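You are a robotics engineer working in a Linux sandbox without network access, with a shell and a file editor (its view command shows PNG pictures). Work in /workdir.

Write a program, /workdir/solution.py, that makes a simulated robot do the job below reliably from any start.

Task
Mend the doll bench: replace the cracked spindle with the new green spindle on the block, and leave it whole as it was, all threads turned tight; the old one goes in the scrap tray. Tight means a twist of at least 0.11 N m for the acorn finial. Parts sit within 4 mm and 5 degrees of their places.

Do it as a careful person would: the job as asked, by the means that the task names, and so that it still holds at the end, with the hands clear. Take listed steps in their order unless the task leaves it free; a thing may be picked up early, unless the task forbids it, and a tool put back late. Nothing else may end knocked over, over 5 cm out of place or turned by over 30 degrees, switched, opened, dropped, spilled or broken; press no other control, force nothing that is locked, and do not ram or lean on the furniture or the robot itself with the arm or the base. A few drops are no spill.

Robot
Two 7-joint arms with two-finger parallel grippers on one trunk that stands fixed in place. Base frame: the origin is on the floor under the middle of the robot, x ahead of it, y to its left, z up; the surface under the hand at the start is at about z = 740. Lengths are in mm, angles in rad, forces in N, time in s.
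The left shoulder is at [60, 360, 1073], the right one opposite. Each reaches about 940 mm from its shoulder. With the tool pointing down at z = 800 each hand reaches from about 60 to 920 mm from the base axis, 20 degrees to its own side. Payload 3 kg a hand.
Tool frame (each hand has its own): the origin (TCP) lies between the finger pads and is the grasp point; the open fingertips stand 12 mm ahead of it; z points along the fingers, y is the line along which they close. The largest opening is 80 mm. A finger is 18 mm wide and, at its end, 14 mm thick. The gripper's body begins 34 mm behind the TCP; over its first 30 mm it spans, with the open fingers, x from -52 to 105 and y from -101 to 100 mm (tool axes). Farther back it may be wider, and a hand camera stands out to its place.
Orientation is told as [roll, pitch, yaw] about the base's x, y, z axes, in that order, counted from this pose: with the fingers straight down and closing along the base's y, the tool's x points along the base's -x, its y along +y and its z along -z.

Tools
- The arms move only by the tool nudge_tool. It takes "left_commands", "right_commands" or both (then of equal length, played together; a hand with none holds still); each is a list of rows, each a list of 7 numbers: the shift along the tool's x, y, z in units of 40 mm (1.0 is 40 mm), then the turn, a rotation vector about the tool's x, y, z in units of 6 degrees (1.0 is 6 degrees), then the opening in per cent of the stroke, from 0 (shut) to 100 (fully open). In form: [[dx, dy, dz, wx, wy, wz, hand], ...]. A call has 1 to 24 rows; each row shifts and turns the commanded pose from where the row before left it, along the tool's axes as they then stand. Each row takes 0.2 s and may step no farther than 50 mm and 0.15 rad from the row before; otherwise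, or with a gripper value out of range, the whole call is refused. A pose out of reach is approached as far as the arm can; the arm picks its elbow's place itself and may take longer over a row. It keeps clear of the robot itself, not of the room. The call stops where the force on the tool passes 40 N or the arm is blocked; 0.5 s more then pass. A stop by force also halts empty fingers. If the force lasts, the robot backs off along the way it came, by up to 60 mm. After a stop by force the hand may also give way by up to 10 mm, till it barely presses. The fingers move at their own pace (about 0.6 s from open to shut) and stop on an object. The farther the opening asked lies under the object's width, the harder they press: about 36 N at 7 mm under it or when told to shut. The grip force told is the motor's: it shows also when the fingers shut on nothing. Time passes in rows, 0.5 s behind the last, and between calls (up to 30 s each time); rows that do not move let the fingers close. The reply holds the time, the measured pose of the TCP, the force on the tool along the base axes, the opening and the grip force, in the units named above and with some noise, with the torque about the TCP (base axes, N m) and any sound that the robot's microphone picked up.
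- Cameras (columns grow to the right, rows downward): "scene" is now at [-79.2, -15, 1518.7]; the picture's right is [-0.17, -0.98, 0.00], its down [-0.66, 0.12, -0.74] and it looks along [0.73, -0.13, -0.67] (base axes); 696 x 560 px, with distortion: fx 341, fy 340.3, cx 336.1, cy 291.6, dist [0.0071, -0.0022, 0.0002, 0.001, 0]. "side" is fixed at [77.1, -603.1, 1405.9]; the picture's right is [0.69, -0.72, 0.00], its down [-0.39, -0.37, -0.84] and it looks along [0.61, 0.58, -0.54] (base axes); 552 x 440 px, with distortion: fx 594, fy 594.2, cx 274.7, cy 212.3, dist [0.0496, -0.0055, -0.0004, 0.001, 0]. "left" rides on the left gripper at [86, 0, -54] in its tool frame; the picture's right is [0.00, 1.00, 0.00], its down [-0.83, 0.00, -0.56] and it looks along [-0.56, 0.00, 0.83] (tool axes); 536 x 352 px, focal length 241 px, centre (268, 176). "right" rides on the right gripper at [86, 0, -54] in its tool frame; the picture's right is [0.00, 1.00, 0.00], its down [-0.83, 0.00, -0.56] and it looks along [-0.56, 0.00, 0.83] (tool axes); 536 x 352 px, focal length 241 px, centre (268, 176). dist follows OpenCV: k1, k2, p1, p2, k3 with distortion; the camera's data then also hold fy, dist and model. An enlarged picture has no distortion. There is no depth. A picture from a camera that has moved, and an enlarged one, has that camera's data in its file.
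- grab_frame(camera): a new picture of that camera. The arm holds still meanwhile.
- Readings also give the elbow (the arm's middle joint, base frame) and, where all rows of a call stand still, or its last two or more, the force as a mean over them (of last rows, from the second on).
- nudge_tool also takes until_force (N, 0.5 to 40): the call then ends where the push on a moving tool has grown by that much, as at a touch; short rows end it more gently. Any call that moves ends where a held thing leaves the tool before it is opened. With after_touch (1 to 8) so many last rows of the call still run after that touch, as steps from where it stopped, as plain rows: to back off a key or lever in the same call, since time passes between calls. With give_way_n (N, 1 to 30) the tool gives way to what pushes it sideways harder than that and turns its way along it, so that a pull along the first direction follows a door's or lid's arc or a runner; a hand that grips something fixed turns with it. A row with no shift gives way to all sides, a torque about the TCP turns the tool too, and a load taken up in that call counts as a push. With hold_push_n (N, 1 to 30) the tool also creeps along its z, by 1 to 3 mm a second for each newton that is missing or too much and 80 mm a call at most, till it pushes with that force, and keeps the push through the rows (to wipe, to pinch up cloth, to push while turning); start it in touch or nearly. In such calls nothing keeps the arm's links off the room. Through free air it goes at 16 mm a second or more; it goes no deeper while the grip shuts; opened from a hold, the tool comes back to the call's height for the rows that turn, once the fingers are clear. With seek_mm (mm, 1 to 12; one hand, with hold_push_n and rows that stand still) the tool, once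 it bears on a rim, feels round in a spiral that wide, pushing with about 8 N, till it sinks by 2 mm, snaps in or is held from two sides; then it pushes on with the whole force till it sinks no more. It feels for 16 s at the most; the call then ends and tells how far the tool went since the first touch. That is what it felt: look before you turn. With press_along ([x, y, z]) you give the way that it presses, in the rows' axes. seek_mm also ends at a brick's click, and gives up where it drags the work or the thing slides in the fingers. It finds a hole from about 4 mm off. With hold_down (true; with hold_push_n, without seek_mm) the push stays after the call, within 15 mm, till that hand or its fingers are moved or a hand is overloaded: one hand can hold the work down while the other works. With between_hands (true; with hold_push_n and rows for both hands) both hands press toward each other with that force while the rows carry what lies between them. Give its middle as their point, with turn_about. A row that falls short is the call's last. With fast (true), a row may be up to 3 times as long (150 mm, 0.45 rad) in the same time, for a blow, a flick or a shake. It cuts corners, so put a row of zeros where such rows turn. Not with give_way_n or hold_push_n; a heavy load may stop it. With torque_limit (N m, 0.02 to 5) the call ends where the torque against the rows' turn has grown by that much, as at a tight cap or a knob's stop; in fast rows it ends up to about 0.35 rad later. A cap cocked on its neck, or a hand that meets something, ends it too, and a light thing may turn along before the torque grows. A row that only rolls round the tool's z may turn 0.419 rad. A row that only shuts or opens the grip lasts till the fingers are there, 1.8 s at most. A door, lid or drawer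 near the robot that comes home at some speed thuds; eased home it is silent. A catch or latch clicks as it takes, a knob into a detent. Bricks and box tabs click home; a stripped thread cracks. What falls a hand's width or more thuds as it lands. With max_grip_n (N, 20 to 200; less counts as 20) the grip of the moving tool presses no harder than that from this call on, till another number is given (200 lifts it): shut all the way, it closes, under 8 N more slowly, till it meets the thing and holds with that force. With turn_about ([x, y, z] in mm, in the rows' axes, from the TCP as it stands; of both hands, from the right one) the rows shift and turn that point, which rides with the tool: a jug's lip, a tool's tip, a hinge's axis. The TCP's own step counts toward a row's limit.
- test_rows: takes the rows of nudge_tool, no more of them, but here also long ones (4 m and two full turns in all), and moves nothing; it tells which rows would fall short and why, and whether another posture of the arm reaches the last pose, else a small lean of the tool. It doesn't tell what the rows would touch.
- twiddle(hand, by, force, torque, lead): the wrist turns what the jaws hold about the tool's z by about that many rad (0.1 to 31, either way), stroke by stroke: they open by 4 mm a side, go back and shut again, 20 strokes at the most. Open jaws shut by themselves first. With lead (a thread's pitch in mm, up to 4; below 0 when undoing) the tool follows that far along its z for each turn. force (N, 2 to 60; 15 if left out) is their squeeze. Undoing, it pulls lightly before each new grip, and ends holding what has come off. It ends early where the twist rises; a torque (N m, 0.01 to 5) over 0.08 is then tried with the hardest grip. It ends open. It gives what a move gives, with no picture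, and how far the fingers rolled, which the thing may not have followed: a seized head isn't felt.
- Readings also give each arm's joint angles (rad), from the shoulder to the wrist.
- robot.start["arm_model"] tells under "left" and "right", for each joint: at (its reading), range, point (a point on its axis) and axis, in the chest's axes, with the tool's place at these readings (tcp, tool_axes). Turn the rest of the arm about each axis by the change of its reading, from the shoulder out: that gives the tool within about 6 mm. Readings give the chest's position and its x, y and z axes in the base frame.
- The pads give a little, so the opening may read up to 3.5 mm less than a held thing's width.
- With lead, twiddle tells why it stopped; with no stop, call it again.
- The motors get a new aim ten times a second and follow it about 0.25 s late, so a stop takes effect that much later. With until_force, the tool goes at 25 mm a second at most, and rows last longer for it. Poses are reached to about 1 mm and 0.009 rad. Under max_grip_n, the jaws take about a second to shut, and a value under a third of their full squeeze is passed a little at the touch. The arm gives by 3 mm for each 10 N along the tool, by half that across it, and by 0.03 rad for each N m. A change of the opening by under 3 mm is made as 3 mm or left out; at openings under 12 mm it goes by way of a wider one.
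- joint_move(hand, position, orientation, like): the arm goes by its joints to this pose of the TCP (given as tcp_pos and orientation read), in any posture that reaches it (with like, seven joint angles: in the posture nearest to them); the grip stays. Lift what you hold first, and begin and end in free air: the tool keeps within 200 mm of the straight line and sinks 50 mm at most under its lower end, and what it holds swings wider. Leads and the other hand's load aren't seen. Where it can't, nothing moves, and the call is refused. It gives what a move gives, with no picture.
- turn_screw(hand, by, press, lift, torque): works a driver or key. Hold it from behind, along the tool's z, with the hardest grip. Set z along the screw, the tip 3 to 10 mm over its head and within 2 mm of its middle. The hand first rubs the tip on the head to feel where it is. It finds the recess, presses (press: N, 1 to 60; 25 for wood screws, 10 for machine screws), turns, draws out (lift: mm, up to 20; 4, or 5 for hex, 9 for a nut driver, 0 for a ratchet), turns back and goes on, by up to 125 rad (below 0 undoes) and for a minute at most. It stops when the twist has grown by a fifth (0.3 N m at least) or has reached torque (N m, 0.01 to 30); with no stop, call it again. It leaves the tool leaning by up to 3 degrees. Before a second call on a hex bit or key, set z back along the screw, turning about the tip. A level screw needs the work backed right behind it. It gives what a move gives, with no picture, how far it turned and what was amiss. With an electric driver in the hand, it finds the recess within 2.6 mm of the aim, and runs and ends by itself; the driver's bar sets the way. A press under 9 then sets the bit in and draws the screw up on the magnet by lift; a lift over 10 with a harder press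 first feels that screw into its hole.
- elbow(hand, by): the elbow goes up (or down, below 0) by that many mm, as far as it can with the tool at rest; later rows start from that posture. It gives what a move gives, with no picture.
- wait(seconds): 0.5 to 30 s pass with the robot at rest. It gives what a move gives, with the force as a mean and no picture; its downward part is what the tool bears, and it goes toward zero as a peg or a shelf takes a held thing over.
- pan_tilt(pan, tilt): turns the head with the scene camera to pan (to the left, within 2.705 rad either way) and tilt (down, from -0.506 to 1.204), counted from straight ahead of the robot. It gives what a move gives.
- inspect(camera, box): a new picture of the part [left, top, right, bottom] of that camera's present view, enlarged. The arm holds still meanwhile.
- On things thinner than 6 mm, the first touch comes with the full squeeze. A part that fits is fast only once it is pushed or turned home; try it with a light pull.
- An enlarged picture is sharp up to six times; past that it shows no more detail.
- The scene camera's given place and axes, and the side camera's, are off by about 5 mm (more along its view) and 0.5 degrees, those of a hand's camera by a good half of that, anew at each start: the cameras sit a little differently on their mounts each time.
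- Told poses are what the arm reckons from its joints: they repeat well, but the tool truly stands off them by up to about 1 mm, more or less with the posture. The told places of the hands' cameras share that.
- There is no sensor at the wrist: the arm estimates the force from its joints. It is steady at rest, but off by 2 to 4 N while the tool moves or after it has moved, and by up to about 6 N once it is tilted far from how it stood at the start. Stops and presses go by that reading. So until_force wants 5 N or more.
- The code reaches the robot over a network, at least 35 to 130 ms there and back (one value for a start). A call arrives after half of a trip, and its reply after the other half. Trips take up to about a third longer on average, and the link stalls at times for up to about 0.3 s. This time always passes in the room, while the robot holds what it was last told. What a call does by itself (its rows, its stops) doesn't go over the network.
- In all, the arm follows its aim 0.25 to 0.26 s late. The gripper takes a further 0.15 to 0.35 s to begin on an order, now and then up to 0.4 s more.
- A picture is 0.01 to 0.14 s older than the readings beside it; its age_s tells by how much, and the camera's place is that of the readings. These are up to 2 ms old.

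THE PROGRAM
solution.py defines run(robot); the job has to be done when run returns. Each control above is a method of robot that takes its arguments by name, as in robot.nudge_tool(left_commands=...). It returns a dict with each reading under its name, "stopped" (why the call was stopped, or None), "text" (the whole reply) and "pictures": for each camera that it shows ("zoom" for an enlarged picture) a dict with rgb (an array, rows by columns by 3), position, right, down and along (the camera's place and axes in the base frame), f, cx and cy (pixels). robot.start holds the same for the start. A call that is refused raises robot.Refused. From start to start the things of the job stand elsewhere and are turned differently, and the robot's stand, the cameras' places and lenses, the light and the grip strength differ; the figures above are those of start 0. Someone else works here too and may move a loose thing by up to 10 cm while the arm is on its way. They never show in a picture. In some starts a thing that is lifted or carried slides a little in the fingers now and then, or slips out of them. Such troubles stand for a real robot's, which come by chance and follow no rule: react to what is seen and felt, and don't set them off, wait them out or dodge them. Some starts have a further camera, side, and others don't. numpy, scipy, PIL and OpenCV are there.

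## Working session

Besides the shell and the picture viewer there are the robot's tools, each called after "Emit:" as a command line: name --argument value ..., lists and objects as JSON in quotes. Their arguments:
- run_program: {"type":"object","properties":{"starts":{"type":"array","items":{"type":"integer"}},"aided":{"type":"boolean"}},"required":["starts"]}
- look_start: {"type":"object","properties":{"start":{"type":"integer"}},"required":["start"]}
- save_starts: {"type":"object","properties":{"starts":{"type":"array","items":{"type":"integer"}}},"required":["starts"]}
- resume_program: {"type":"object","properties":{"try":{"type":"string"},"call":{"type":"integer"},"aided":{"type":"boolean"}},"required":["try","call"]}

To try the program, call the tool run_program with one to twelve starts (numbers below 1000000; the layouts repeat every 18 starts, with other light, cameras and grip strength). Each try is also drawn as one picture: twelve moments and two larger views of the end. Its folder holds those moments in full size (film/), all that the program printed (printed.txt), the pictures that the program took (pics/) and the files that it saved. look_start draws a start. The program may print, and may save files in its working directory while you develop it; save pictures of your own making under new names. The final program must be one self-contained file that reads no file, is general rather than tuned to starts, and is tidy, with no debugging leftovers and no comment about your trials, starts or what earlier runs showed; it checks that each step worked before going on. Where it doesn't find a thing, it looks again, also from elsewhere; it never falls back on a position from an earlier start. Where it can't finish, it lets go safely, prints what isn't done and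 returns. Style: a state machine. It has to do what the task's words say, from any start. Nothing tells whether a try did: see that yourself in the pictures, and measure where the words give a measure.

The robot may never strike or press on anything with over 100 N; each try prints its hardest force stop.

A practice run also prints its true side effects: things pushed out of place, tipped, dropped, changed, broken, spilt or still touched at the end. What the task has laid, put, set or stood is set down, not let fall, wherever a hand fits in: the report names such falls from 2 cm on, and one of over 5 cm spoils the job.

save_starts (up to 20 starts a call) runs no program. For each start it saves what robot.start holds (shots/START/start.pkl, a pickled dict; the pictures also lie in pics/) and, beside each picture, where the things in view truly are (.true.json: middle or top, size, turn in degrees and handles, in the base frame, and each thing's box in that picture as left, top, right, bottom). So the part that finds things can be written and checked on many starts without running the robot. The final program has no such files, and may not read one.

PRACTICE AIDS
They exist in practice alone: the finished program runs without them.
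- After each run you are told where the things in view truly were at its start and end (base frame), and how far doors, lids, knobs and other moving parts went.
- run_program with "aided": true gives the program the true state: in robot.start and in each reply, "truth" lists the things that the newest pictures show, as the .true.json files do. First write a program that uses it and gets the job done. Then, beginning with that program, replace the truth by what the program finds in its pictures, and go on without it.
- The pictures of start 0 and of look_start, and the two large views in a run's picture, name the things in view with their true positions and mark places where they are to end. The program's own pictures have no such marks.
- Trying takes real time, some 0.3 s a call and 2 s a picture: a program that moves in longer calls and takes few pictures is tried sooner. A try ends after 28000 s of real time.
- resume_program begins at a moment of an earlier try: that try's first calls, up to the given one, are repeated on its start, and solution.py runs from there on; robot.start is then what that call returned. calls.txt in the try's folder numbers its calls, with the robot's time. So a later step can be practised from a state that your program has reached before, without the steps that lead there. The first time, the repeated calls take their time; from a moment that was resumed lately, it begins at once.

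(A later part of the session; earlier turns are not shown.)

```bash
cd /workdir; cat dev/src/p6_scene.py; cat dev/src/p1_shapes.py
```

```text
# ----------------------------------------------------------------------------- the scene

FOUND = 0.5             # the share of an outline that has to be seen to believe a fit
ALL_SPOTS = np.mgrid[330:1050:6, -750:750:6].reshape(2, -1).T.astype(float)
BENCH_MIDDLE = np.array([0.0, -32.5, 0.0])
LYING = pose((SPINDLE_LENGTH / 2, 0, 6)) @ turn("y", -np.pi / 2)    # the foot points along x


def footing(where):
    """The level pose on the table under this one."""
    return pose((*where[:2, 3], TABLE_Z)) @ turn("z", heading(where[:3, 1]) - np.pi / 2)


class Scene(Room):
    """The things of the job, found in pictures and followed from there on."""

    def __init__(self, hands, head_camera):
        self.head_camera = head_camera
        self.bench = Thing("bench", FRAME)
        self.tray = Thing("tray", TRAY)
        self.stand = Thing("block", STAND)
        self.spindles = [Part("spindle", SPINDLE, (x, 0, SPINDLE_Z), PULL_GRIP_Z, 10.8, 22)
                         for x in SPINDLE_XS]
        self.new = Part("new spindle", SPINDLE, (0, 0, SPINDLE_Z), SPINDLE_GRIP_Z, 9.8, 22)
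        self.rail = Part("rail", RAIL, (0, 0, RAIL_Z), 14, 21.0, 48)
        self.crest = Part("crest board", CREST, (0, 0, CREST_Z), 20, 17.0, 36)
        self.finials = [Part("finial", ACORN, (x, 0, ACORN_Z), 16, 23.0, 20) for x in POST_XS]
        self.cracked = None
        for part in (*self.spindles, self.rail, self.crest, *self.finials):
            part.put_on(self.bench, part.seat)
        self.new.put_on(self.stand, IN_STAND)
        super().__init__(hands, [*self.bench.members(), self.tray, self.stand, self.new])

    def look(self, hand=None, at=None):
        """A view from a hand's camera or the head's, enlarged if there are points to look at."""
        camera = hand.camera if hand else self.head_camera
        call = (hand or self.hands[0]).call
        if at is None:
            picture = call("grab_frame", camera=camera.name)["pictures"][camera.name]
        else:
            picture = call("inspect", camera=camera.name, box=camera.box(at, hand.pose))["pictures"]["zoom"]
        return self.view_of(camera, picture, hand)

    def view_of(self, camera, picture, hand):
        fingers = placed(finger_solids(hand.width), hand.pose) if hand else []
        balls = [ball for other in self.hands if other is not hand for ball in zip(*other.balls_now())]
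        return View(camera, picture, fingers, balls)

    def look_at_back(self, hand):
        corners = itertools.product((-125, 125), (-15, 15), (55, 265))
        return self.look(hand, apply(self.bench.pose, list(corners)))

    def background(self, thing):
        """The solids of all that isn't this thing or on it, held parts too."""
        held = [solid for hand in self.hands if hand.load not in (None, thing)
                for solid in placed(hand.load.shape, hand.pose @ hand.grip)]
        around = [self.tray] * (thing in self.tray.riders)
        return self.solids(thing.members() + around) + held

    def track(self, thing, views, reach=20, calibrate=()):
        """Fits a thing near where it was; tells whether it is there."""
        foot = footing(thing.pose)
        rest = np.linalg.inv(foot) @ thing.pose
        play = ROUND_ON_TABLE if thing.round and rest[2, 2] > 0.9 else ON_TABLE
        errors = [camera.error for camera in calibrate]
        result = fit(placed(thing.whole(), rest), foot, views, play, self.background(thing),
                     reach, calibrate)
        if result.support < FOUND or result.count < 25:
            for camera, error in zip(calibrate, errors):
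                camera.error = error
            return False
        thing.settle(footing(result.pose) @ rest)
        return True

    def search(self, thing, views, radius=np.inf):
        """Looks for a thing all over the table, or this far round where it was."""
        spots = ALL_SPOTS
        if thing.pose is not None:
            spots = spots[np.linalg.norm(spots - thing.pose[:2, 3], axis=1) < radius]
        result = find(thing.whole(), thing.rests, views, spots, self.background(thing), 6)
        if result.support > 0.4:
            thing.settle(result.pose)
        return result.support > 0.4

    def locate(self, thing, views, radius):
        """Finds a thing where it was or, with what it stands on, this far from there."""
        if self.track(thing, views):
            return True
        carrier = self.stand if thing.base is self.stand else thing
        before = carrier.pose
        if self.search(carrier, views, radius) and self.track(thing, views):
            return True
        carrier.settle(before)
        return False

    def refind(self, thing, hand):
        """Sees from this hand where a thing is now; tells how far it has moved."""
        before = thing.pose
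        view = self.look(hand)
        if hand.load:
            self.check_grip(hand, view)
        if not self.locate(thing, [view], 130):
            raise Setback(f"the {thing.name} isn't where it was")
        shift, angle = gap(before, thing.pose)
        return shift + 100 * angle

    def check_grip(self, hand, view):
        """Follows the held part where the view shows that it has slid between the fingers."""
        part = hand.load
        if abs(hand.width - part.width) > 4:
            raise Setback(f"the {part.name} is no longer held")
        own = view.camera is hand.camera
        play = (0 if own else 3, 0.7 * own, 3, 0, 0.1 * (part not in self.finials), 0)
        result = fit(placed(part.shape, hand.grip), hand.pose, [view], play, self.background(part))
        slide = np.linalg.inv(hand.pose) @ result.pose
        foot = apply(hand.grip, part.skin[part.skin[:, 2] < 5])
        shift = np.linalg.norm(apply(slide, foot) - foot, axis=1).max()
        if result.support > FOUND and result.count >= 20 and shift > (4.0 if own else 0.4):
            hand.grip = slide @ hand.grip

    def on_bench(self, part, view):
        """The pose, in the bench's frame, in which the view shows a part on or over its seat."""
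        perches = [(0, 0), (6, 0)] + [(12, pitch) for pitch in (-0.1, 0, 0.1)] * (not part.round)
        best = Fit(None, 0.6, 0)
        for lift, pitch in perches:
            start = self.bench.pose @ raised(part.seat, lift) @ turn("y", pitch)
            result = fit(part.shape, start, [view], (1, 0.3, 8, 0, 0.1, 0), self.background(part), 20)
            if result.count >= 40 and result.support > best.support + 0.03:
                best = result
        return None if best.pose is None else np.linalg.inv(self.bench.pose) @ best.pose

    def misfit(self, part, view):
        """How far, in mm, the view shows a part off the pose it should have on the bench."""
        rest = self.on_bench(part, view)
        if rest is None:
            return np.inf
        seat = pose(part.rest[:3, 3])
        return np.linalg.norm(apply(rest, part.skin) - apply(seat, part.skin), axis=1).max()

    def crack_marks(self, view):
        """For each spindle, the share of its near side that isn't green."""
        marks = []
        for spindle in self.spindles:
            facing = heading(view.pose[:3, 3] - spindle.pose[:3, 3])
            points = [spindle.pose[:3, 3] + 5.5 * level(facing + a) + UP * z
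                      for a in np.linspace(-0.7, 0.7, 9) for z in np.linspace(46, 78, 33)]
            marks.append(np.mean(1 - view.lookup(view.match[GREEN], view.project(points), 1)))
        return np.array(marks)
"""Mend the doll bench: swap its cracked spindle for the new one and build it up again.

One hand, the worker, handles all parts. The other, the holder, presses the seat onto the
table wherever the worker pulls or twists. Things are found by fitting their outlines to
pictures, and moves are checked against a model of the arms and of what is on the table.
Lengths are in mm, angles in rad, forces in N; a pose is a 4 x 4 matrix in the base frame.
"""
import enum
import itertools
from collections import namedtuple

import cv2
import numpy as np
from scipy import ndimage
from scipy.spatial.transform import Rotation

TABLE_Z = 740.0
UP = np.array([0.0, 0.0, 1.0])
DEG = np.pi / 180


# ------------------------------------------------------------------------------ geometry

def pose(place=(0, 0, 0), axes=None):
    result = np.eye(4)
    result[:3, 3] = place
    if axes is not None:
        result[:3, :3] = axes
    return result


def turn(axis, angle):
    return pose(axes=Rotation.from_euler(axis, angle).as_matrix())


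def nudged(twist):
    """The pose that shifts by twist[:3] and turns by the rotation vector twist[3:]."""
    return pose(twist[:3], Rotation.from_rotvec(twist[3:]).as_matrix())


def apply(where, points):
    return np.asarray(points, float) @ where[:3, :3].T + where[:3, 3]


def heading(vector):
    return float(np.arctan2(vector[1], vector[0]))


def level(angle):
    return np.array([np.cos(angle), np.sin(angle), 0.0])


def wrapped(angle):
    return (angle + np.pi) % (2 * np.pi) - np.pi


def gap(a, b):
    """How far apart two poses are, and the angle between them."""
    between = np.linalg.inv(a) @ b
    return np.linalg.norm(between[:3, 3]), Rotation.from_matrix(between[:3, :3]).magnitude()


# -------------------------------------------------------------------------------- shapes
# A shape is a list of convex solids. Its origin is the middle of its foot, z points up and
# x runs along it. The bench's origin is under the middle of its back; its seat is at -y.

GREEN, YELLOW, GREY, PALE, PLAIN, HIDDEN = range(1, 7)
Solid = namedtuple("Solid", "corners colour")


def block(xs, ys, zs, colour):
    return Solid(np.array(list(itertools.product(xs, ys, zs)), float), colour)


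def lathe(profile, colour, x=0.0, y=0.0):
    """A turned piece from its (height, radius) pairs."""
    ring = np.array([level(a) for a in np.arange(16) * np.pi / 8]) * 1.01
    return Solid(np.vstack([ring * radius + (x, y, z) for z, radius in profile]), colour)


def placed(shape, where):
    return [Solid(apply(where, solid.corners), solid.colour) for solid in shape]


SEAT_Z = 75.0
POST_XS = (-88.0, 88.0)
SPINDLE_XS = (-51.0, -17.0, 17.0, 51.0)
SPINDLE_Z, RAIL_Z, CREST_Z, ACORN_Z = 63.0, 161.0, 173.0, 191.0
TENON_TOP, STUD_TOP = 189.0, 201.0      # of the posts
SPINDLE_LENGTH = 108.0
SPINDLE_GRIP_Z = 89.0
PULL_GRIP_Z = 76.0      # the palm is just clear of the spindle's tip
THREAD_TURNS = 6.0
THREAD_PITCH = 1.0

FRAME = [block((-105, 105), (-80, 15), (57, SEAT_Z), GREEN)]
for post_x in POST_XS:
    FRAME += [lathe([(SEAT_Z, 6.8), (96, 8), (101.5, 6.3)], GREEN, post_x),
              lathe([(101.5, 6.3), (108.5, 8), (RAIL_Z - 0.1, 7.1)], GREEN, post_x),
              lathe([(RAIL_Z, 4), (CREST_Z - 0.1, 4)], PLAIN, post_x),
              lathe([(CREST_Z, 4), (TENON_TOP, 4)], PLAIN, post_x),
              lathe([(TENON_TOP, 3), (200, 3), (STUD_TOP, 2)], PLAIN, post_x)]
    FRAME += [lathe([(0, 9), (57, 11)], HIDDEN, post_x, y) for y in (0, -66)]

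SPINDLE = [lathe([(0, 4.2), (11.9, 4.4)], PLAIN),
           lathe([(12, 6.2), (29, 6.7), (36, 5.4)], GREEN),
           lathe([(36, 5.4), (40.5, 6.4), (45, 5.4)], GREEN),
           lathe([(45, 5.4), (63, 5.8), (97, 4.6)], GREEN),
           lathe([(97, 3.2), (103, 3.2), (SPINDLE_LENGTH, 0.8)], PLAIN)]
RAIL = [block((-103, 103), (-11, 11), (0, 12), GREEN)]
CREST = [block((-103, 103), (-9, 9), (0, 18), YELLOW),
         Solid(np.array([(66 * np.cos(a), y, 18 + 22 * np.sin(a))
                         for a in np.linspace(0, np.pi, 17) for y in (-7.2, 7.2)]), YELLOW)]
ACORN = [lathe([(0, 8.3), (4, 11.3), (14.5, 12), (21.5, 9.5), (27, 4.3), (30.6, 2)], GREEN)]
TRAY = [Solid(np.array([(x * (72 + 8 * np.cos(a)), y * (47 + 8 * np.sin(a)), z)
                        for x, y, z in itertools.product((-1, 1), (-1, 1), (0, 32))
                        for a in (0, np.pi / 4, np.pi / 2)]), GREY)]
TRAY_FLOOR = 4.0
STAND = [block((-27, 83), (-30, 30), (0, 24), PALE)]     # its origin is under the new spindle
IN_STAND = pose((0, 0, 12))


def bounds(shape):
    """The low and high corners of a box round each solid."""
    return np.array([[solid.corners.min(0), solid.corners.max(0)] for solid in shape])


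def skin(shape):
    """Points spread along the edges of those boxes."""
    points = []
    for low, high in bounds(shape):
        counts = np.ceil((high - low) / 15).astype(int) + 1
        cells = np.indices(counts).reshape(3, -1).T
        on_edge = ((cells == 0) | (cells == counts - 1)).sum(1) >= 2
        points.append(low + (high - low) * cells[on_edge] / (counts - 1))
    points = np.vstack(points)
    return points[np.unique(np.rint(points / 9), axis=0, return_index=True)[1]]


def finger_solids(width):
    """The two fingers at this opening, in the tool frame and a little too large."""
    sections = [(13, 10, -0.5, 15.5), (-7, 10.5, -0.5, 17), (-40, 13, 5, 32)]
    return [Solid(np.array([(sx * x, side * (width / 2 + y), z) for z, x, *ys in pair
                            for y in ys for sx in (-1, 1)], float), HIDDEN)
            for side in (-1, 1) for pair in (sections[:2], sections[1:])]
```

```bash
cd /workdir; cat dev/src/p4_hand.py dev/src/p5_room.py dev/src/p7_plans.py
```

```text
# --------------------------------------------------------------------------------- hands

RATED_GRIP = 36.0
PAD_MIDDLE = np.array([0.0, 0.0, 3.5])


class Setback(Exception):
    """A step went wrong in a way that a fresh look and another try may mend."""


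class Hand:
    """One arm with its gripper and camera. It is moved on from the pose it was last told."""

    def __init__(self, robot, name, readings):
        self.robot, self.name, self.readings = robot, name, readings
        chest = pose(readings["chest position"], np.array(readings["chest axes"]).T)
        self.arm = Arm(readings["arm_model"][name], chest)
        self.side = np.sign(self.arm.shoulder[1])
        self.camera = Camera(name, readings["pictures"][name], self.pose)
        self.aim = self.pose
        self.opening = min(self.width, 80.0)
        self.hardest = RATED_GRIP
        self.load = None        # the part held,
        self.grip = None        # and its pose in the tool frame

    def read(self, key):
        return np.array(self.readings[f"{self.name}_{key}"], float)

    @property
    def pose(self):
        axes = Rotation.from_euler("xyz", self.read("orientation")).as_matrix()
        return pose(self.read("tcp_pos"), axes * (-1, 1, -1))

    @property
    def width(self):
        return float(self.read("gripper_width"))

    def call(self, control, /, **arguments):
        reply = getattr(self.robot, control)(**arguments)
        self.readings.update(reply)
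        return reply

    def play(self, steps, **options):
        """One row for each (pose, opening); returns why the rows were stopped, if they were."""
        for first in range(0, len(steps), 24):
            rows = []
            for goal, self.opening in steps[first:first + 24]:
                step = np.linalg.inv(self.aim) @ goal
                turning = Rotation.from_matrix(step[:3, :3]).as_rotvec(degrees=True)
                rows.append(np.round([*step[:3, 3] / 40, *turning / 6, self.opening / 0.8], 7).tolist())
                self.aim = goal
            reply = self.call("nudge_tool", **{f"{self.name}_commands": rows}, **options)
            stop = reply["stopped"] or ("out of reach" if "out of reach" in reply["text"] else None)
            if stop or "hold_push_n" in options:
                self.aim = self.pose
            if stop:
                return stop
        return None

    def follow(self, path, opening=None, **options):
        opening = self.opening if opening is None else opening
        return self.play([(where, opening) for where in path + path[-1:]], **options)

    def reach(self, goal, step=20.0, **options):
        """A straight move that may end at a touch."""
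        return self.follow(self.arm.between(self.aim, goal, step, step * 0.006), **options)

    def go(self, path, opening=None):
        """A move through free air, which has to arrive."""
        stop = self.follow(path, opening)
        shift, angle = gap(self.pose, path[-1])
        if not stop and (shift > 1.3 or angle > 0.013):
            self.aim = self.pose
            stop = self.reach(path[-1], 10)
        if stop:
            raise Setback(f"the {self.name} hand was stopped: {stop}")

    def move(self, goal, step=20.0, opening=None):
        self.go(self.arm.between(self.aim, goal, step, min(step * 0.006, 0.14)), opening)

    def open(self, width):
        self.play([(self.aim, width)])

    def shut(self, force=None):
        """Grips with about this force, or else as hard as it can."""
        limit = force * RATED_GRIP / self.hardest if force else 200
        self.play([(self.aim, 0.0)] * 2, max_grip_n=limit)
        if not force:
            self.hardest = max(float(self.read("finger_force")), 20.0)

    def roll(self, start, angle):
        """Poses from the start on that turn the hand about its own line, anticlockwise from above."""
        count = int(abs(angle) / 0.41) + 1
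        return [start @ turn("z", -angle * i / count) for i in range(1, count + 1)]

    def push(self, force, **options):
        """Presses straight down with this force."""
        along = [float(x) for x in -self.aim[2, :3]]
        return self.play([(self.aim, self.opening)] * 3, hold_push_n=force, press_along=along, **options)

    def sink(self, goal, force):
        """Goes down in short steps till it is at the goal or meets this force."""
        free = self.read("wrist_force")[2]
        for where in self.arm.between(self.aim, goal, 4, 0.1):
            stop = self.follow([where])
            if stop:
                raise Setback(f"the {self.name} hand was stopped: {stop}")
            if self.read("wrist_force")[2] - free > force:
                return

    def resting_force(self):
        """The upward force on the tool, at rest."""
        self.call("wait", seconds=0.5)
        return float(self.read("wrist_force")[2])

    def balls(self, joints, tools, opening=None):
        extra = finger_balls(self.width if opening is None else opening)
        return self.arm.balls(joints, tools, extra)

    def balls_now(self):
        middles, radii = self.balls(self.read("joint angles")[None], self.pose[None])
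        return middles[0], radii


# -------------------------------------------------------------- the things and their room

class Thing:
    """Something on the table: its shape, its last known pose and the parts that it carries."""

    def __init__(self, name, shape):
        self.name, self.shape, self.pose = name, shape, None
        self.boxes, self.skin = bounds(shape), skin(shape)
        self.round = np.ptp(self.boxes[..., 0]) < 50
        self.rests = [np.eye(4)]    # the ways it can lie on the table
        self.riders = []
        self.base = None            # the thing that it rides on,
        self.rest = None            # and its pose in that thing's frame

    def members(self):
        return [self] + self.riders

    def solids(self):
        return placed(self.shape, self.pose)

    def whole(self):
        """Its shape with those of its riders."""
        return self.shape + [solid for part in self.riders for solid in placed(part.shape, part.rest)]

    def settle(self, where):
        self.pose = where
        for part in self.riders:
            part.pose = where @ part.rest

    def distance(self, points):
        local = apply(np.linalg.inv(self.pose), points)
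        squares = np.full(local.shape[:-1], np.inf)
        for low, high in self.boxes:
            outside = np.maximum(np.maximum(low - local, local - high), 0)
            squares = np.minimum(squares, np.einsum("...i,...i", outside, outside))
        return np.sqrt(squares)


class Part(Thing):
    """A piece of the bench, with its seat there and the way it is gripped."""

    def __init__(self, name, shape, seat, grip_z, width, clear):
        super().__init__(name, shape)
        self.seat = pose(seat)      # its pose in the bench's frame
        self.grip_z = grip_z        # of the grasp point above its foot
        self.width = width          # what the jaws read on it
        self.clear = clear          # the lift that frees it from the bench

    def put_on(self, base, rest=None):
        if self.base:
            self.base.riders.remove(self)
        self.base, self.rest = base, rest
        if base:
            base.riders.append(self)
            self.pose = None if base.pose is None else base.pose @ rest

    def grasps(self):
        """Tool poses on the upright part, in its own frame."""
        return [tool_pose(UP * self.grip_z, a * DEG) for a in range(0, 360, 10 if self.round else 180)]


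class Room:
    """Tells how much clearance poses of a hand leave, and finds ways between them."""

    def __init__(self, hands, things):
        self.hands, self.things, self.map = hands, things, None

    def standing(self, skip=()):
        held = [hand.load for hand in self.hands]
        return [t for t in self.things if t.pose is not None and t not in held and t not in skip]

    def solids(self, skip=()):
        return [solid for thing in self.standing(skip) for solid in thing.solids()]

    def distance(self, points, skip=()):
        result = self.map.distance(points) if self.map else np.full(points.shape[:-1], 500.0)
        for thing in self.standing(skip):
            result = np.minimum(result, thing.distance(points))
        return result

    def clearance(self, hand, goals, opening=None, touch=(), skip=(), slack=0.12, alone=False):
        """For each goal the least gap to anything; far below 0 where it is out of easy reach.

        Fingers and load may meet the things in touch; those in skip count for nothing.
        """
        goals = np.array(goals)
        joints, slacks = hand.arm.solve(goals)
        middles, radii = hand.balls(joints, goals, opening)
        body, fingers = slice(0, -6), slice(-6, None)
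        gaps = [self.distance(middles[:, body], skip) - radii[body],
                middles[:, body, 2] - radii[body] - TABLE_Z + 5,
                self.distance(middles[:, fingers], [*skip, *touch]) - radii[fingers]]
        if hand.load:
            points = apply(hand.grip, hand.load.skin) @ goals[:, :3, :3].transpose(0, 2, 1)
            points += goals[:, None, :3, 3]
            gaps.append(self.distance(points, [*skip, *touch]))
            middles = np.concatenate([middles, points[:, ::3]], 1)
            radii = np.concatenate([radii, np.zeros(points[:, ::3].shape[1])])
        for other in self.hands:
            if other is not hand and not alone:
                gaps += [np.linalg.norm(middles - middle, axis=2) - radii - radius
                         for middle, radius in zip(*other.balls_now())]
        return np.where(slacks > slack, np.hstack(gaps).min(1), 100 * slacks - 200)

    def roomiest(self, hand, goals, above=40, **options):
        """The index of the goal with the most room, there and above it, and little turning."""
        room = np.minimum(self.clearance(hand, goals, **options),
                          self.clearance(hand, [raised(goal, above) for goal in goals], **options))
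        now = hand.arm.unwound_yaw(hand.aim)
        turning = np.array([abs(hand.arm.unwound_yaw(goal) - now) for goal in goals])
        best = int(np.argmax(np.minimum(room, 25) - 1.5 * turning))
        if room[best] < -2:
            raise Setback(f"the {hand.name} hand has no room at {goals[best][:3, 3].round()}")
        return best

    def travel(self, hand, goal, opening=None):
        """Moves the hand by the shortest clear way: straight, or level at some height."""
        start = hand.aim
        low, high = sorted((start[2, 3], goal[2, 3]))
        heights = [high, low] + [z for z in np.arange(low + 30, 1200, 40) if z < high]
        heights += list(np.arange(high + 30, 1200, 40))
        ways = [[start, goal]]
        ways += [[start, at_height(start, z), at_height(goal, z), goal] for z in heights]
        best, most = None, -np.inf
        for way in ways:
            path = sum((hand.arm.between(a, b, 15, 0.15) for a, b in zip(way, way[1:])), [start])
            room = self.clearance(hand, path, opening, slack=0.03)
            wanted = np.full(len(room), 22.0)
            for end, spot in ((0, start), (-1, goal)):
                away = np.linalg.norm((np.array(path) - spot)[:, :2, 3], axis=1)
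                wanted = np.minimum(wanted, room[end] - 3 + 0.5 * away)
            lack = (room - wanted).min()
            if lack > most:
                best, most = way, lack
            if lack >= 0:
                break
        if most < -20:
            raise Setback(f"the {hand.name} hand has no clear way to {goal[:3, 3].round()}")
        path = []
        for a, b in zip(best, best[1:]):
            if max(gap(a, b)) > 0.01 or b is goal:
                path += path[-1:] + hand.arm.between(a, b, 42, 0.14)
        hand.go(path, opening)


# --------------------------------------------------------------------------------- plans

HOLD_TILT = -64 * DEG
HANGING = np.linalg.inv(tool_pose(UP * PULL_GRIP_Z, 0))     # the grip on a pulled spindle
LYING_GRASPS = [np.linalg.inv(LYING) @ tool_pose((-28, 0, 13 + 0.1 * tilt), yaw, tilt * DEG)
                for yaw in (0, np.pi) for tilt in (0, 14, 26)]
Laying = namedtuple("Laying", "spindle arc")    # its pose when laid, and the tool's way there


def moved(points, poses):
    """The points as each of the poses places them."""
    return np.asarray(points, float) @ poses[:, :3, :3].transpose(0, 2, 1) + poses[:, None, :3, 3]


def hold_poses(bench, spot):
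    """The holder's way onto this spot of the seat: back and high, back, over it, on it."""
    x, y = spot
    return [bench @ tool_pose((x, y, SEAT_Z + z), np.pi / 2, HOLD_TILT)
            for y, z in ((-140, 130), (-100, 30), (y, 30), (y, 15.5))]


def layings(middle, grip):
    """The ways to lay a spindle down from this grip, with its middle over that pose.

    One that hangs is stood on its foot and tipped over; it then turns about the fingertips.
    """
    spindle = middle @ LYING
    if abs(grip[2, 2]) < 0.7:
        return [Laying(spindle, [spindle @ np.linalg.inv(grip)])]
    length = grip[2, 3] - 10.5
    tips = [(SPINDLE_LENGTH / 2 - length * np.sin(lean), 0, length * np.cos(lean) + 4 * np.sin(lean))
            for lean in np.linspace(27, 77, 11) * DEG]
    return [Laying(spindle, [middle @ tool_pose(tip, np.pi * (side > 0), side * tilt) @ pose(-10 * UP)
                             for tip, tilt in zip(tips, np.linspace(27, last_tilt, 11) * DEG)])
            for side, last_tilt in ((1, 27), (1, 14), (1, 0), (-1, 0))]


class Planner:
    """Chooses where the bench, the parts and the hands go."""

    def __init__(self, scene, worker, holder):
        self.scene, self.worker, self.holder = scene, worker, holder
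        self.thread_spot = (-30 * holder.side, -60)     # leaves room round both finials

    @property
    def pull_spot(self):
        x = self.scene.cracked.seat[0, 3]
        return x - 17 * np.sign(x), -27

    def lookout(self, side, distance, height):
        """A clear pose of the worker whose camera sees the bench from that side, or None."""
        bench = self.scene.bench.pose
        yaw = heading(bench[:3, 0]) + side + np.pi
        place = bench[:3, 3] - distance * level(yaw) + UP * height
        homeward = level(heading(self.worker.arm.shoulder - place))
        goals = [tool_pose(place + homeward * back, yaw) for back in range(0, 121, 20)]
        room = self.scene.clearance(self.worker, goals, 60, slack=0.25)
        return next((goal for goal, free in zip(goals, room) if free > 20), None)

    def watch_pose(self):
        """A pose of the holder whose camera faces the bench's back."""
        bench = self.scene.bench.pose
        goals = [bench @ turn("z", a * DEG) @ tool_pose((0, -215, 250), np.pi / 2, -42 * DEG)
                 for a in (0, 10, -10, 20, -20)]
        room = self.scene.clearance(self.holder, goals, 80, slack=0.25, alone=True)
        return goals[int(np.argmax(np.minimum(room, 25)))]

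    def bench_way(self, goal):
        """Poses of the bench on the clearest of a few ways to the goal, and the room it leaves."""
        scene, bench = self.scene, self.scene.bench
        start, end = (np.array([*apply(where, BENCH_MIDDLE), heading(where[:3, 0])])
                      for where in (bench.pose, goal))
        end[3] = start[3] + wrapped(end[3] - start[3])
        points = skin(bench.whole())
        best, most = None, -np.inf
        for shifted, turned in ((0.5, 0.5), (1, 0), (0, 1), (0.5, 0), (1, 0.5)):
            via = start + (end - start) * (shifted, shifted, 0, turned)
            way = [bench.pose]
            for a, b in ((start, via), (via, end)):
                count = int(max(np.linalg.norm(b[:3] - a[:3]) / 14, abs(b[3] - a[3]) / 0.08)) + 1
                way += [pose(row[:3]) @ turn("z", row[3]) @ pose(-BENCH_MIDDLE)
                        for row in np.linspace(a, b, count + 1)[1:]]
            swept = moved(points, np.array(way))
            room = np.minimum(scene.distance(swept, bench.members()).min(1),
                              scene.map.inland(swept[:, points[:, 2] < 5]).min(1))
            room = room.min() + max(0, 15 - room[0])
            if room > most + 3:
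                best, most = way, room
            if room > 25:
                break
        return best, most

    def work_pose(self):
        """The nearest pose of the bench at which both hands work with ease."""
        scene, bench = self.scene, self.scene.bench
        now, members = bench.pose, bench.members()
        goals, costs = [], []
        for facing in (60, 70, 80, 90, 100):
            yaw = -self.holder.side * facing * DEG - np.pi / 2
            for shift in itertools.product(range(-260, 261, 20), range(-260, 261, 20), [0]):
                goals.append(pose(apply(now, BENCH_MIDDLE) + shift) @ turn("z", yaw) @ pose(-BENCH_MIDDLE))
                costs.append(np.linalg.norm(shift) + 40 * abs(wrapped(yaw - heading(now[:3, 0]))))
        goals, costs = np.array(goals), np.array(costs)

        def demand(values, least, wanted):
            nonlocal goals, costs
            costs = (costs + 200 * np.maximum(wanted - values, 0) / (wanted - least))[values > least]
            goals = goals[values > least]
            if not len(goals):
                raise Setback("there is no place to work on the bench")

        posts = [(x, 0, 250) for x in POST_XS]
        reach = np.linalg.norm((moved(posts, goals) - self.worker.arm.shoulder)[..., :2], axis=2)
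        demand(np.minimum(770 - reach.max(1), reach.min(1) - 380), 0, 35)
        demand(scene.map.inland(moved(bench.skin[bench.skin[:, 2] < 5], goals)).min(1), 25, 50)
        demand(scene.distance(moved(bench.skin, goals), members).min(1), 12, 45)
        demand(scene.map.distance(moved(posts, goals)).min(1), 110, 140)
        demand(scene.new.distance(moved([(x, 0, 100) for x in (-88, 0, 88)], goals)).min(1), 70, 150)
        for step in (hold_poses(np.eye(4), self.pull_spot)[3], *hold_poses(np.eye(4), self.thread_spot)[1::2]):
            demand(self.holder.arm.solve(goals @ step)[1], 0.3, 0.55)
            demand(scene.clearance(self.holder, goals @ step, 24, skip=members, alone=True), 5, 15)
        order = np.argsort(costs)[:60]
        goals, costs = goals[order], costs[order]
        demand(np.array([self.bench_way(goal)[1] for goal in goals]), 8, 22)
        best, least = None, np.inf
        for i in np.argsort(costs)[:12]:
            if costs[i] < least:
                bench.settle(goals[i])
                room = self.scrap_room()
                bench.settle(now)
                if costs[i] + 15 * max(0, 15 - room) < least:
                    best, least = goals[i], costs[i] + 15 * max(0, 15 - room)
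        return best

    def home_pose(self, first):
        """The nearest pose to its first one that the bench can be brought to."""
        shifts = sorted(itertools.product(range(-100, 101, 20), range(-100, 101, 20), [0]),
                        key=np.linalg.norm)
        goals = (pose(shift) @ first for shift in shifts)
        return next((goal for goal in goals if self.bench_way(goal)[1] > 4), self.scene.bench.pose)

    def bare_poses(self, near, radius):
        """Level poses, turned all ways, on bare table within this distance of a point."""
        spots = self.scene.map.spots
        spots = spots[(np.rint(spots / 10) % 2 == 0).all(1)]
        spots = spots[np.linalg.norm(spots - near[:2], axis=1) < radius]
        turns = np.array([turn("z", a * DEG) for a in range(0, 360, 30)])
        return (np.array([pose((*spot, TABLE_Z)) for spot in spots])[:, None] @ turns).reshape(-1, 4, 4)

    def parking_pose(self, hand):
        """Where to stand the held part: on bare table, near by and out of the way."""
        scene, part = self.scene, hand.load
        poses = self.bare_poses(hand.arm.shoulder, 770)
        feet = moved(part.skin[part.skin[:, 2] < 5], poses)
        inland = scene.map.inland(feet).min(1)
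        poses, feet, inland = poses[inland > 30], feet[inland > 30], inland[inland > 30]
        apart = scene.distance(feet).min(1)
        goals = poses @ np.linalg.inv(hand.grip)
        turning = abs(wrapped(np.arctan2(-goals[:, 0, 1], goals[:, 1, 1]) - yaw_of(hand.aim)))
        costs = np.linalg.norm((goals - hand.aim)[:, :2, 3], axis=1) + 25 * turning
        costs += 3 * np.maximum(90 - inland, 0) + 5 * np.maximum(45 - apart, 0)
        order = np.argsort(np.where(apart > 22, costs, np.inf))[:np.sum(apart > 22)]
        best, least = None, np.inf
        for first in range(0, len(order), 400):
            batch = order[first:first + 400]
            if costs[batch[0]] > least:
                break
            room = scene.clearance(hand, goals[batch], part.width + 17, slack=0.3)
            totals = np.where(room > 6, costs[batch] + 15 * np.maximum(22 - room, 0), np.inf)
            if totals.min() < least:
                best, least = poses[batch[totals.argmin()]], totals.min()
        if best is None:
            raise Setback(f"there is no place to put down the {part.name}")
        return best

    def laying_room(self, hand, layings, alone=False, touch=()):
        load, hand.load = hand.load, None
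        rooms = [self.scene.clearance(hand, [laying.arc[end] for laying in layings], 24, touch,
                                      [self.scene.cracked], 0.2, alone) for end in (0, -1)]
        hand.load = load
        return np.minimum(*rooms)

    def tray_laying(self, hand, grip, alone=False):
        """The best way to lay a spindle in the tray from this grip, and the room it leaves."""
        tray = self.scene.tray
        outline = [(54, 0, 0), (-54, 0, 0), *itertools.product((-42, -18), (-28, 28), [0])]
        options, margins = [], []
        for x, y, yaw in itertools.product((-14, 0, 14), (-14, 0, 14), range(0, 360, 20)):
            middle = pose((x, y, TRAY_FLOOR)) @ turn("z", yaw * DEG)
            margin = (np.array([77, 52]) - abs(apply(middle, outline)[:, :2])).min()
            if margin > 8:
                options += layings(tray.pose @ middle, grip)
                margins += [margin] * (len(options) - len(margins))
        room = np.minimum(self.laying_room(hand, options, alone, [tray]), 18)
        best = int(np.argmax(room + 0.4 * np.minimum(margins, 20)))
        return options[best], room[best]

    def scrap_grasps(self, hand):
        """The grasps on a lying spindle with which this hand has most room at the tray, and that room."""
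        rooms = [self.tray_laying(hand, np.linalg.inv(grasp), True)[1] for grasp in LYING_GRASPS]
        return [grasp for grasp, room in zip(LYING_GRASPS, rooms) if room > max(rooms) - 5], max(rooms)

    def scrap_room(self):
        """The room that is left at the tray, less some if it takes the holder to get there."""
        room = self.tray_laying(self.worker, HANGING, alone=True)[1]
        return room if room > 11 else max(room, self.scrap_grasps(self.holder)[1] - 7)

    def handover_laying(self, giver, taker):
        """A way to lay the spindle on the table where the other hand can pick it up."""
        scene = self.scene
        middles = self.bare_poses(taker.arm.shoulder, 760)
        middles = middles[np.linalg.norm((middles[:, :3, 3] - giver.arm.shoulder)[:, :2], axis=1) < 760]
        around = moved(list(itertools.product((-55, 0, 55), (-25, 25), [5])), middles)
        space = np.minimum(scene.map.inland(around) - 25, scene.distance(around)).min(1)
        order = np.argsort(-space)[:300]
        options = [laying for middle in middles[order] for laying in layings(middle, giver.grip)]
        space = np.repeat(space[order], len(options) // len(order))
        picks = [scene.clearance(taker, [laying.spindle @ grasp for laying in options], 30,
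                                 slack=0.25, alone=True) for grasp in self.scrap_grasps(taker)[0]]
        room = np.minimum(self.laying_room(giver, options), np.max(picks, axis=0))
        if room.max() < 3:
            raise Setback("there is no place to hand the spindle over")
        return options[int(np.argmax(np.minimum(room, 14) + 0.1 * np.minimum(space, 70)))]
```

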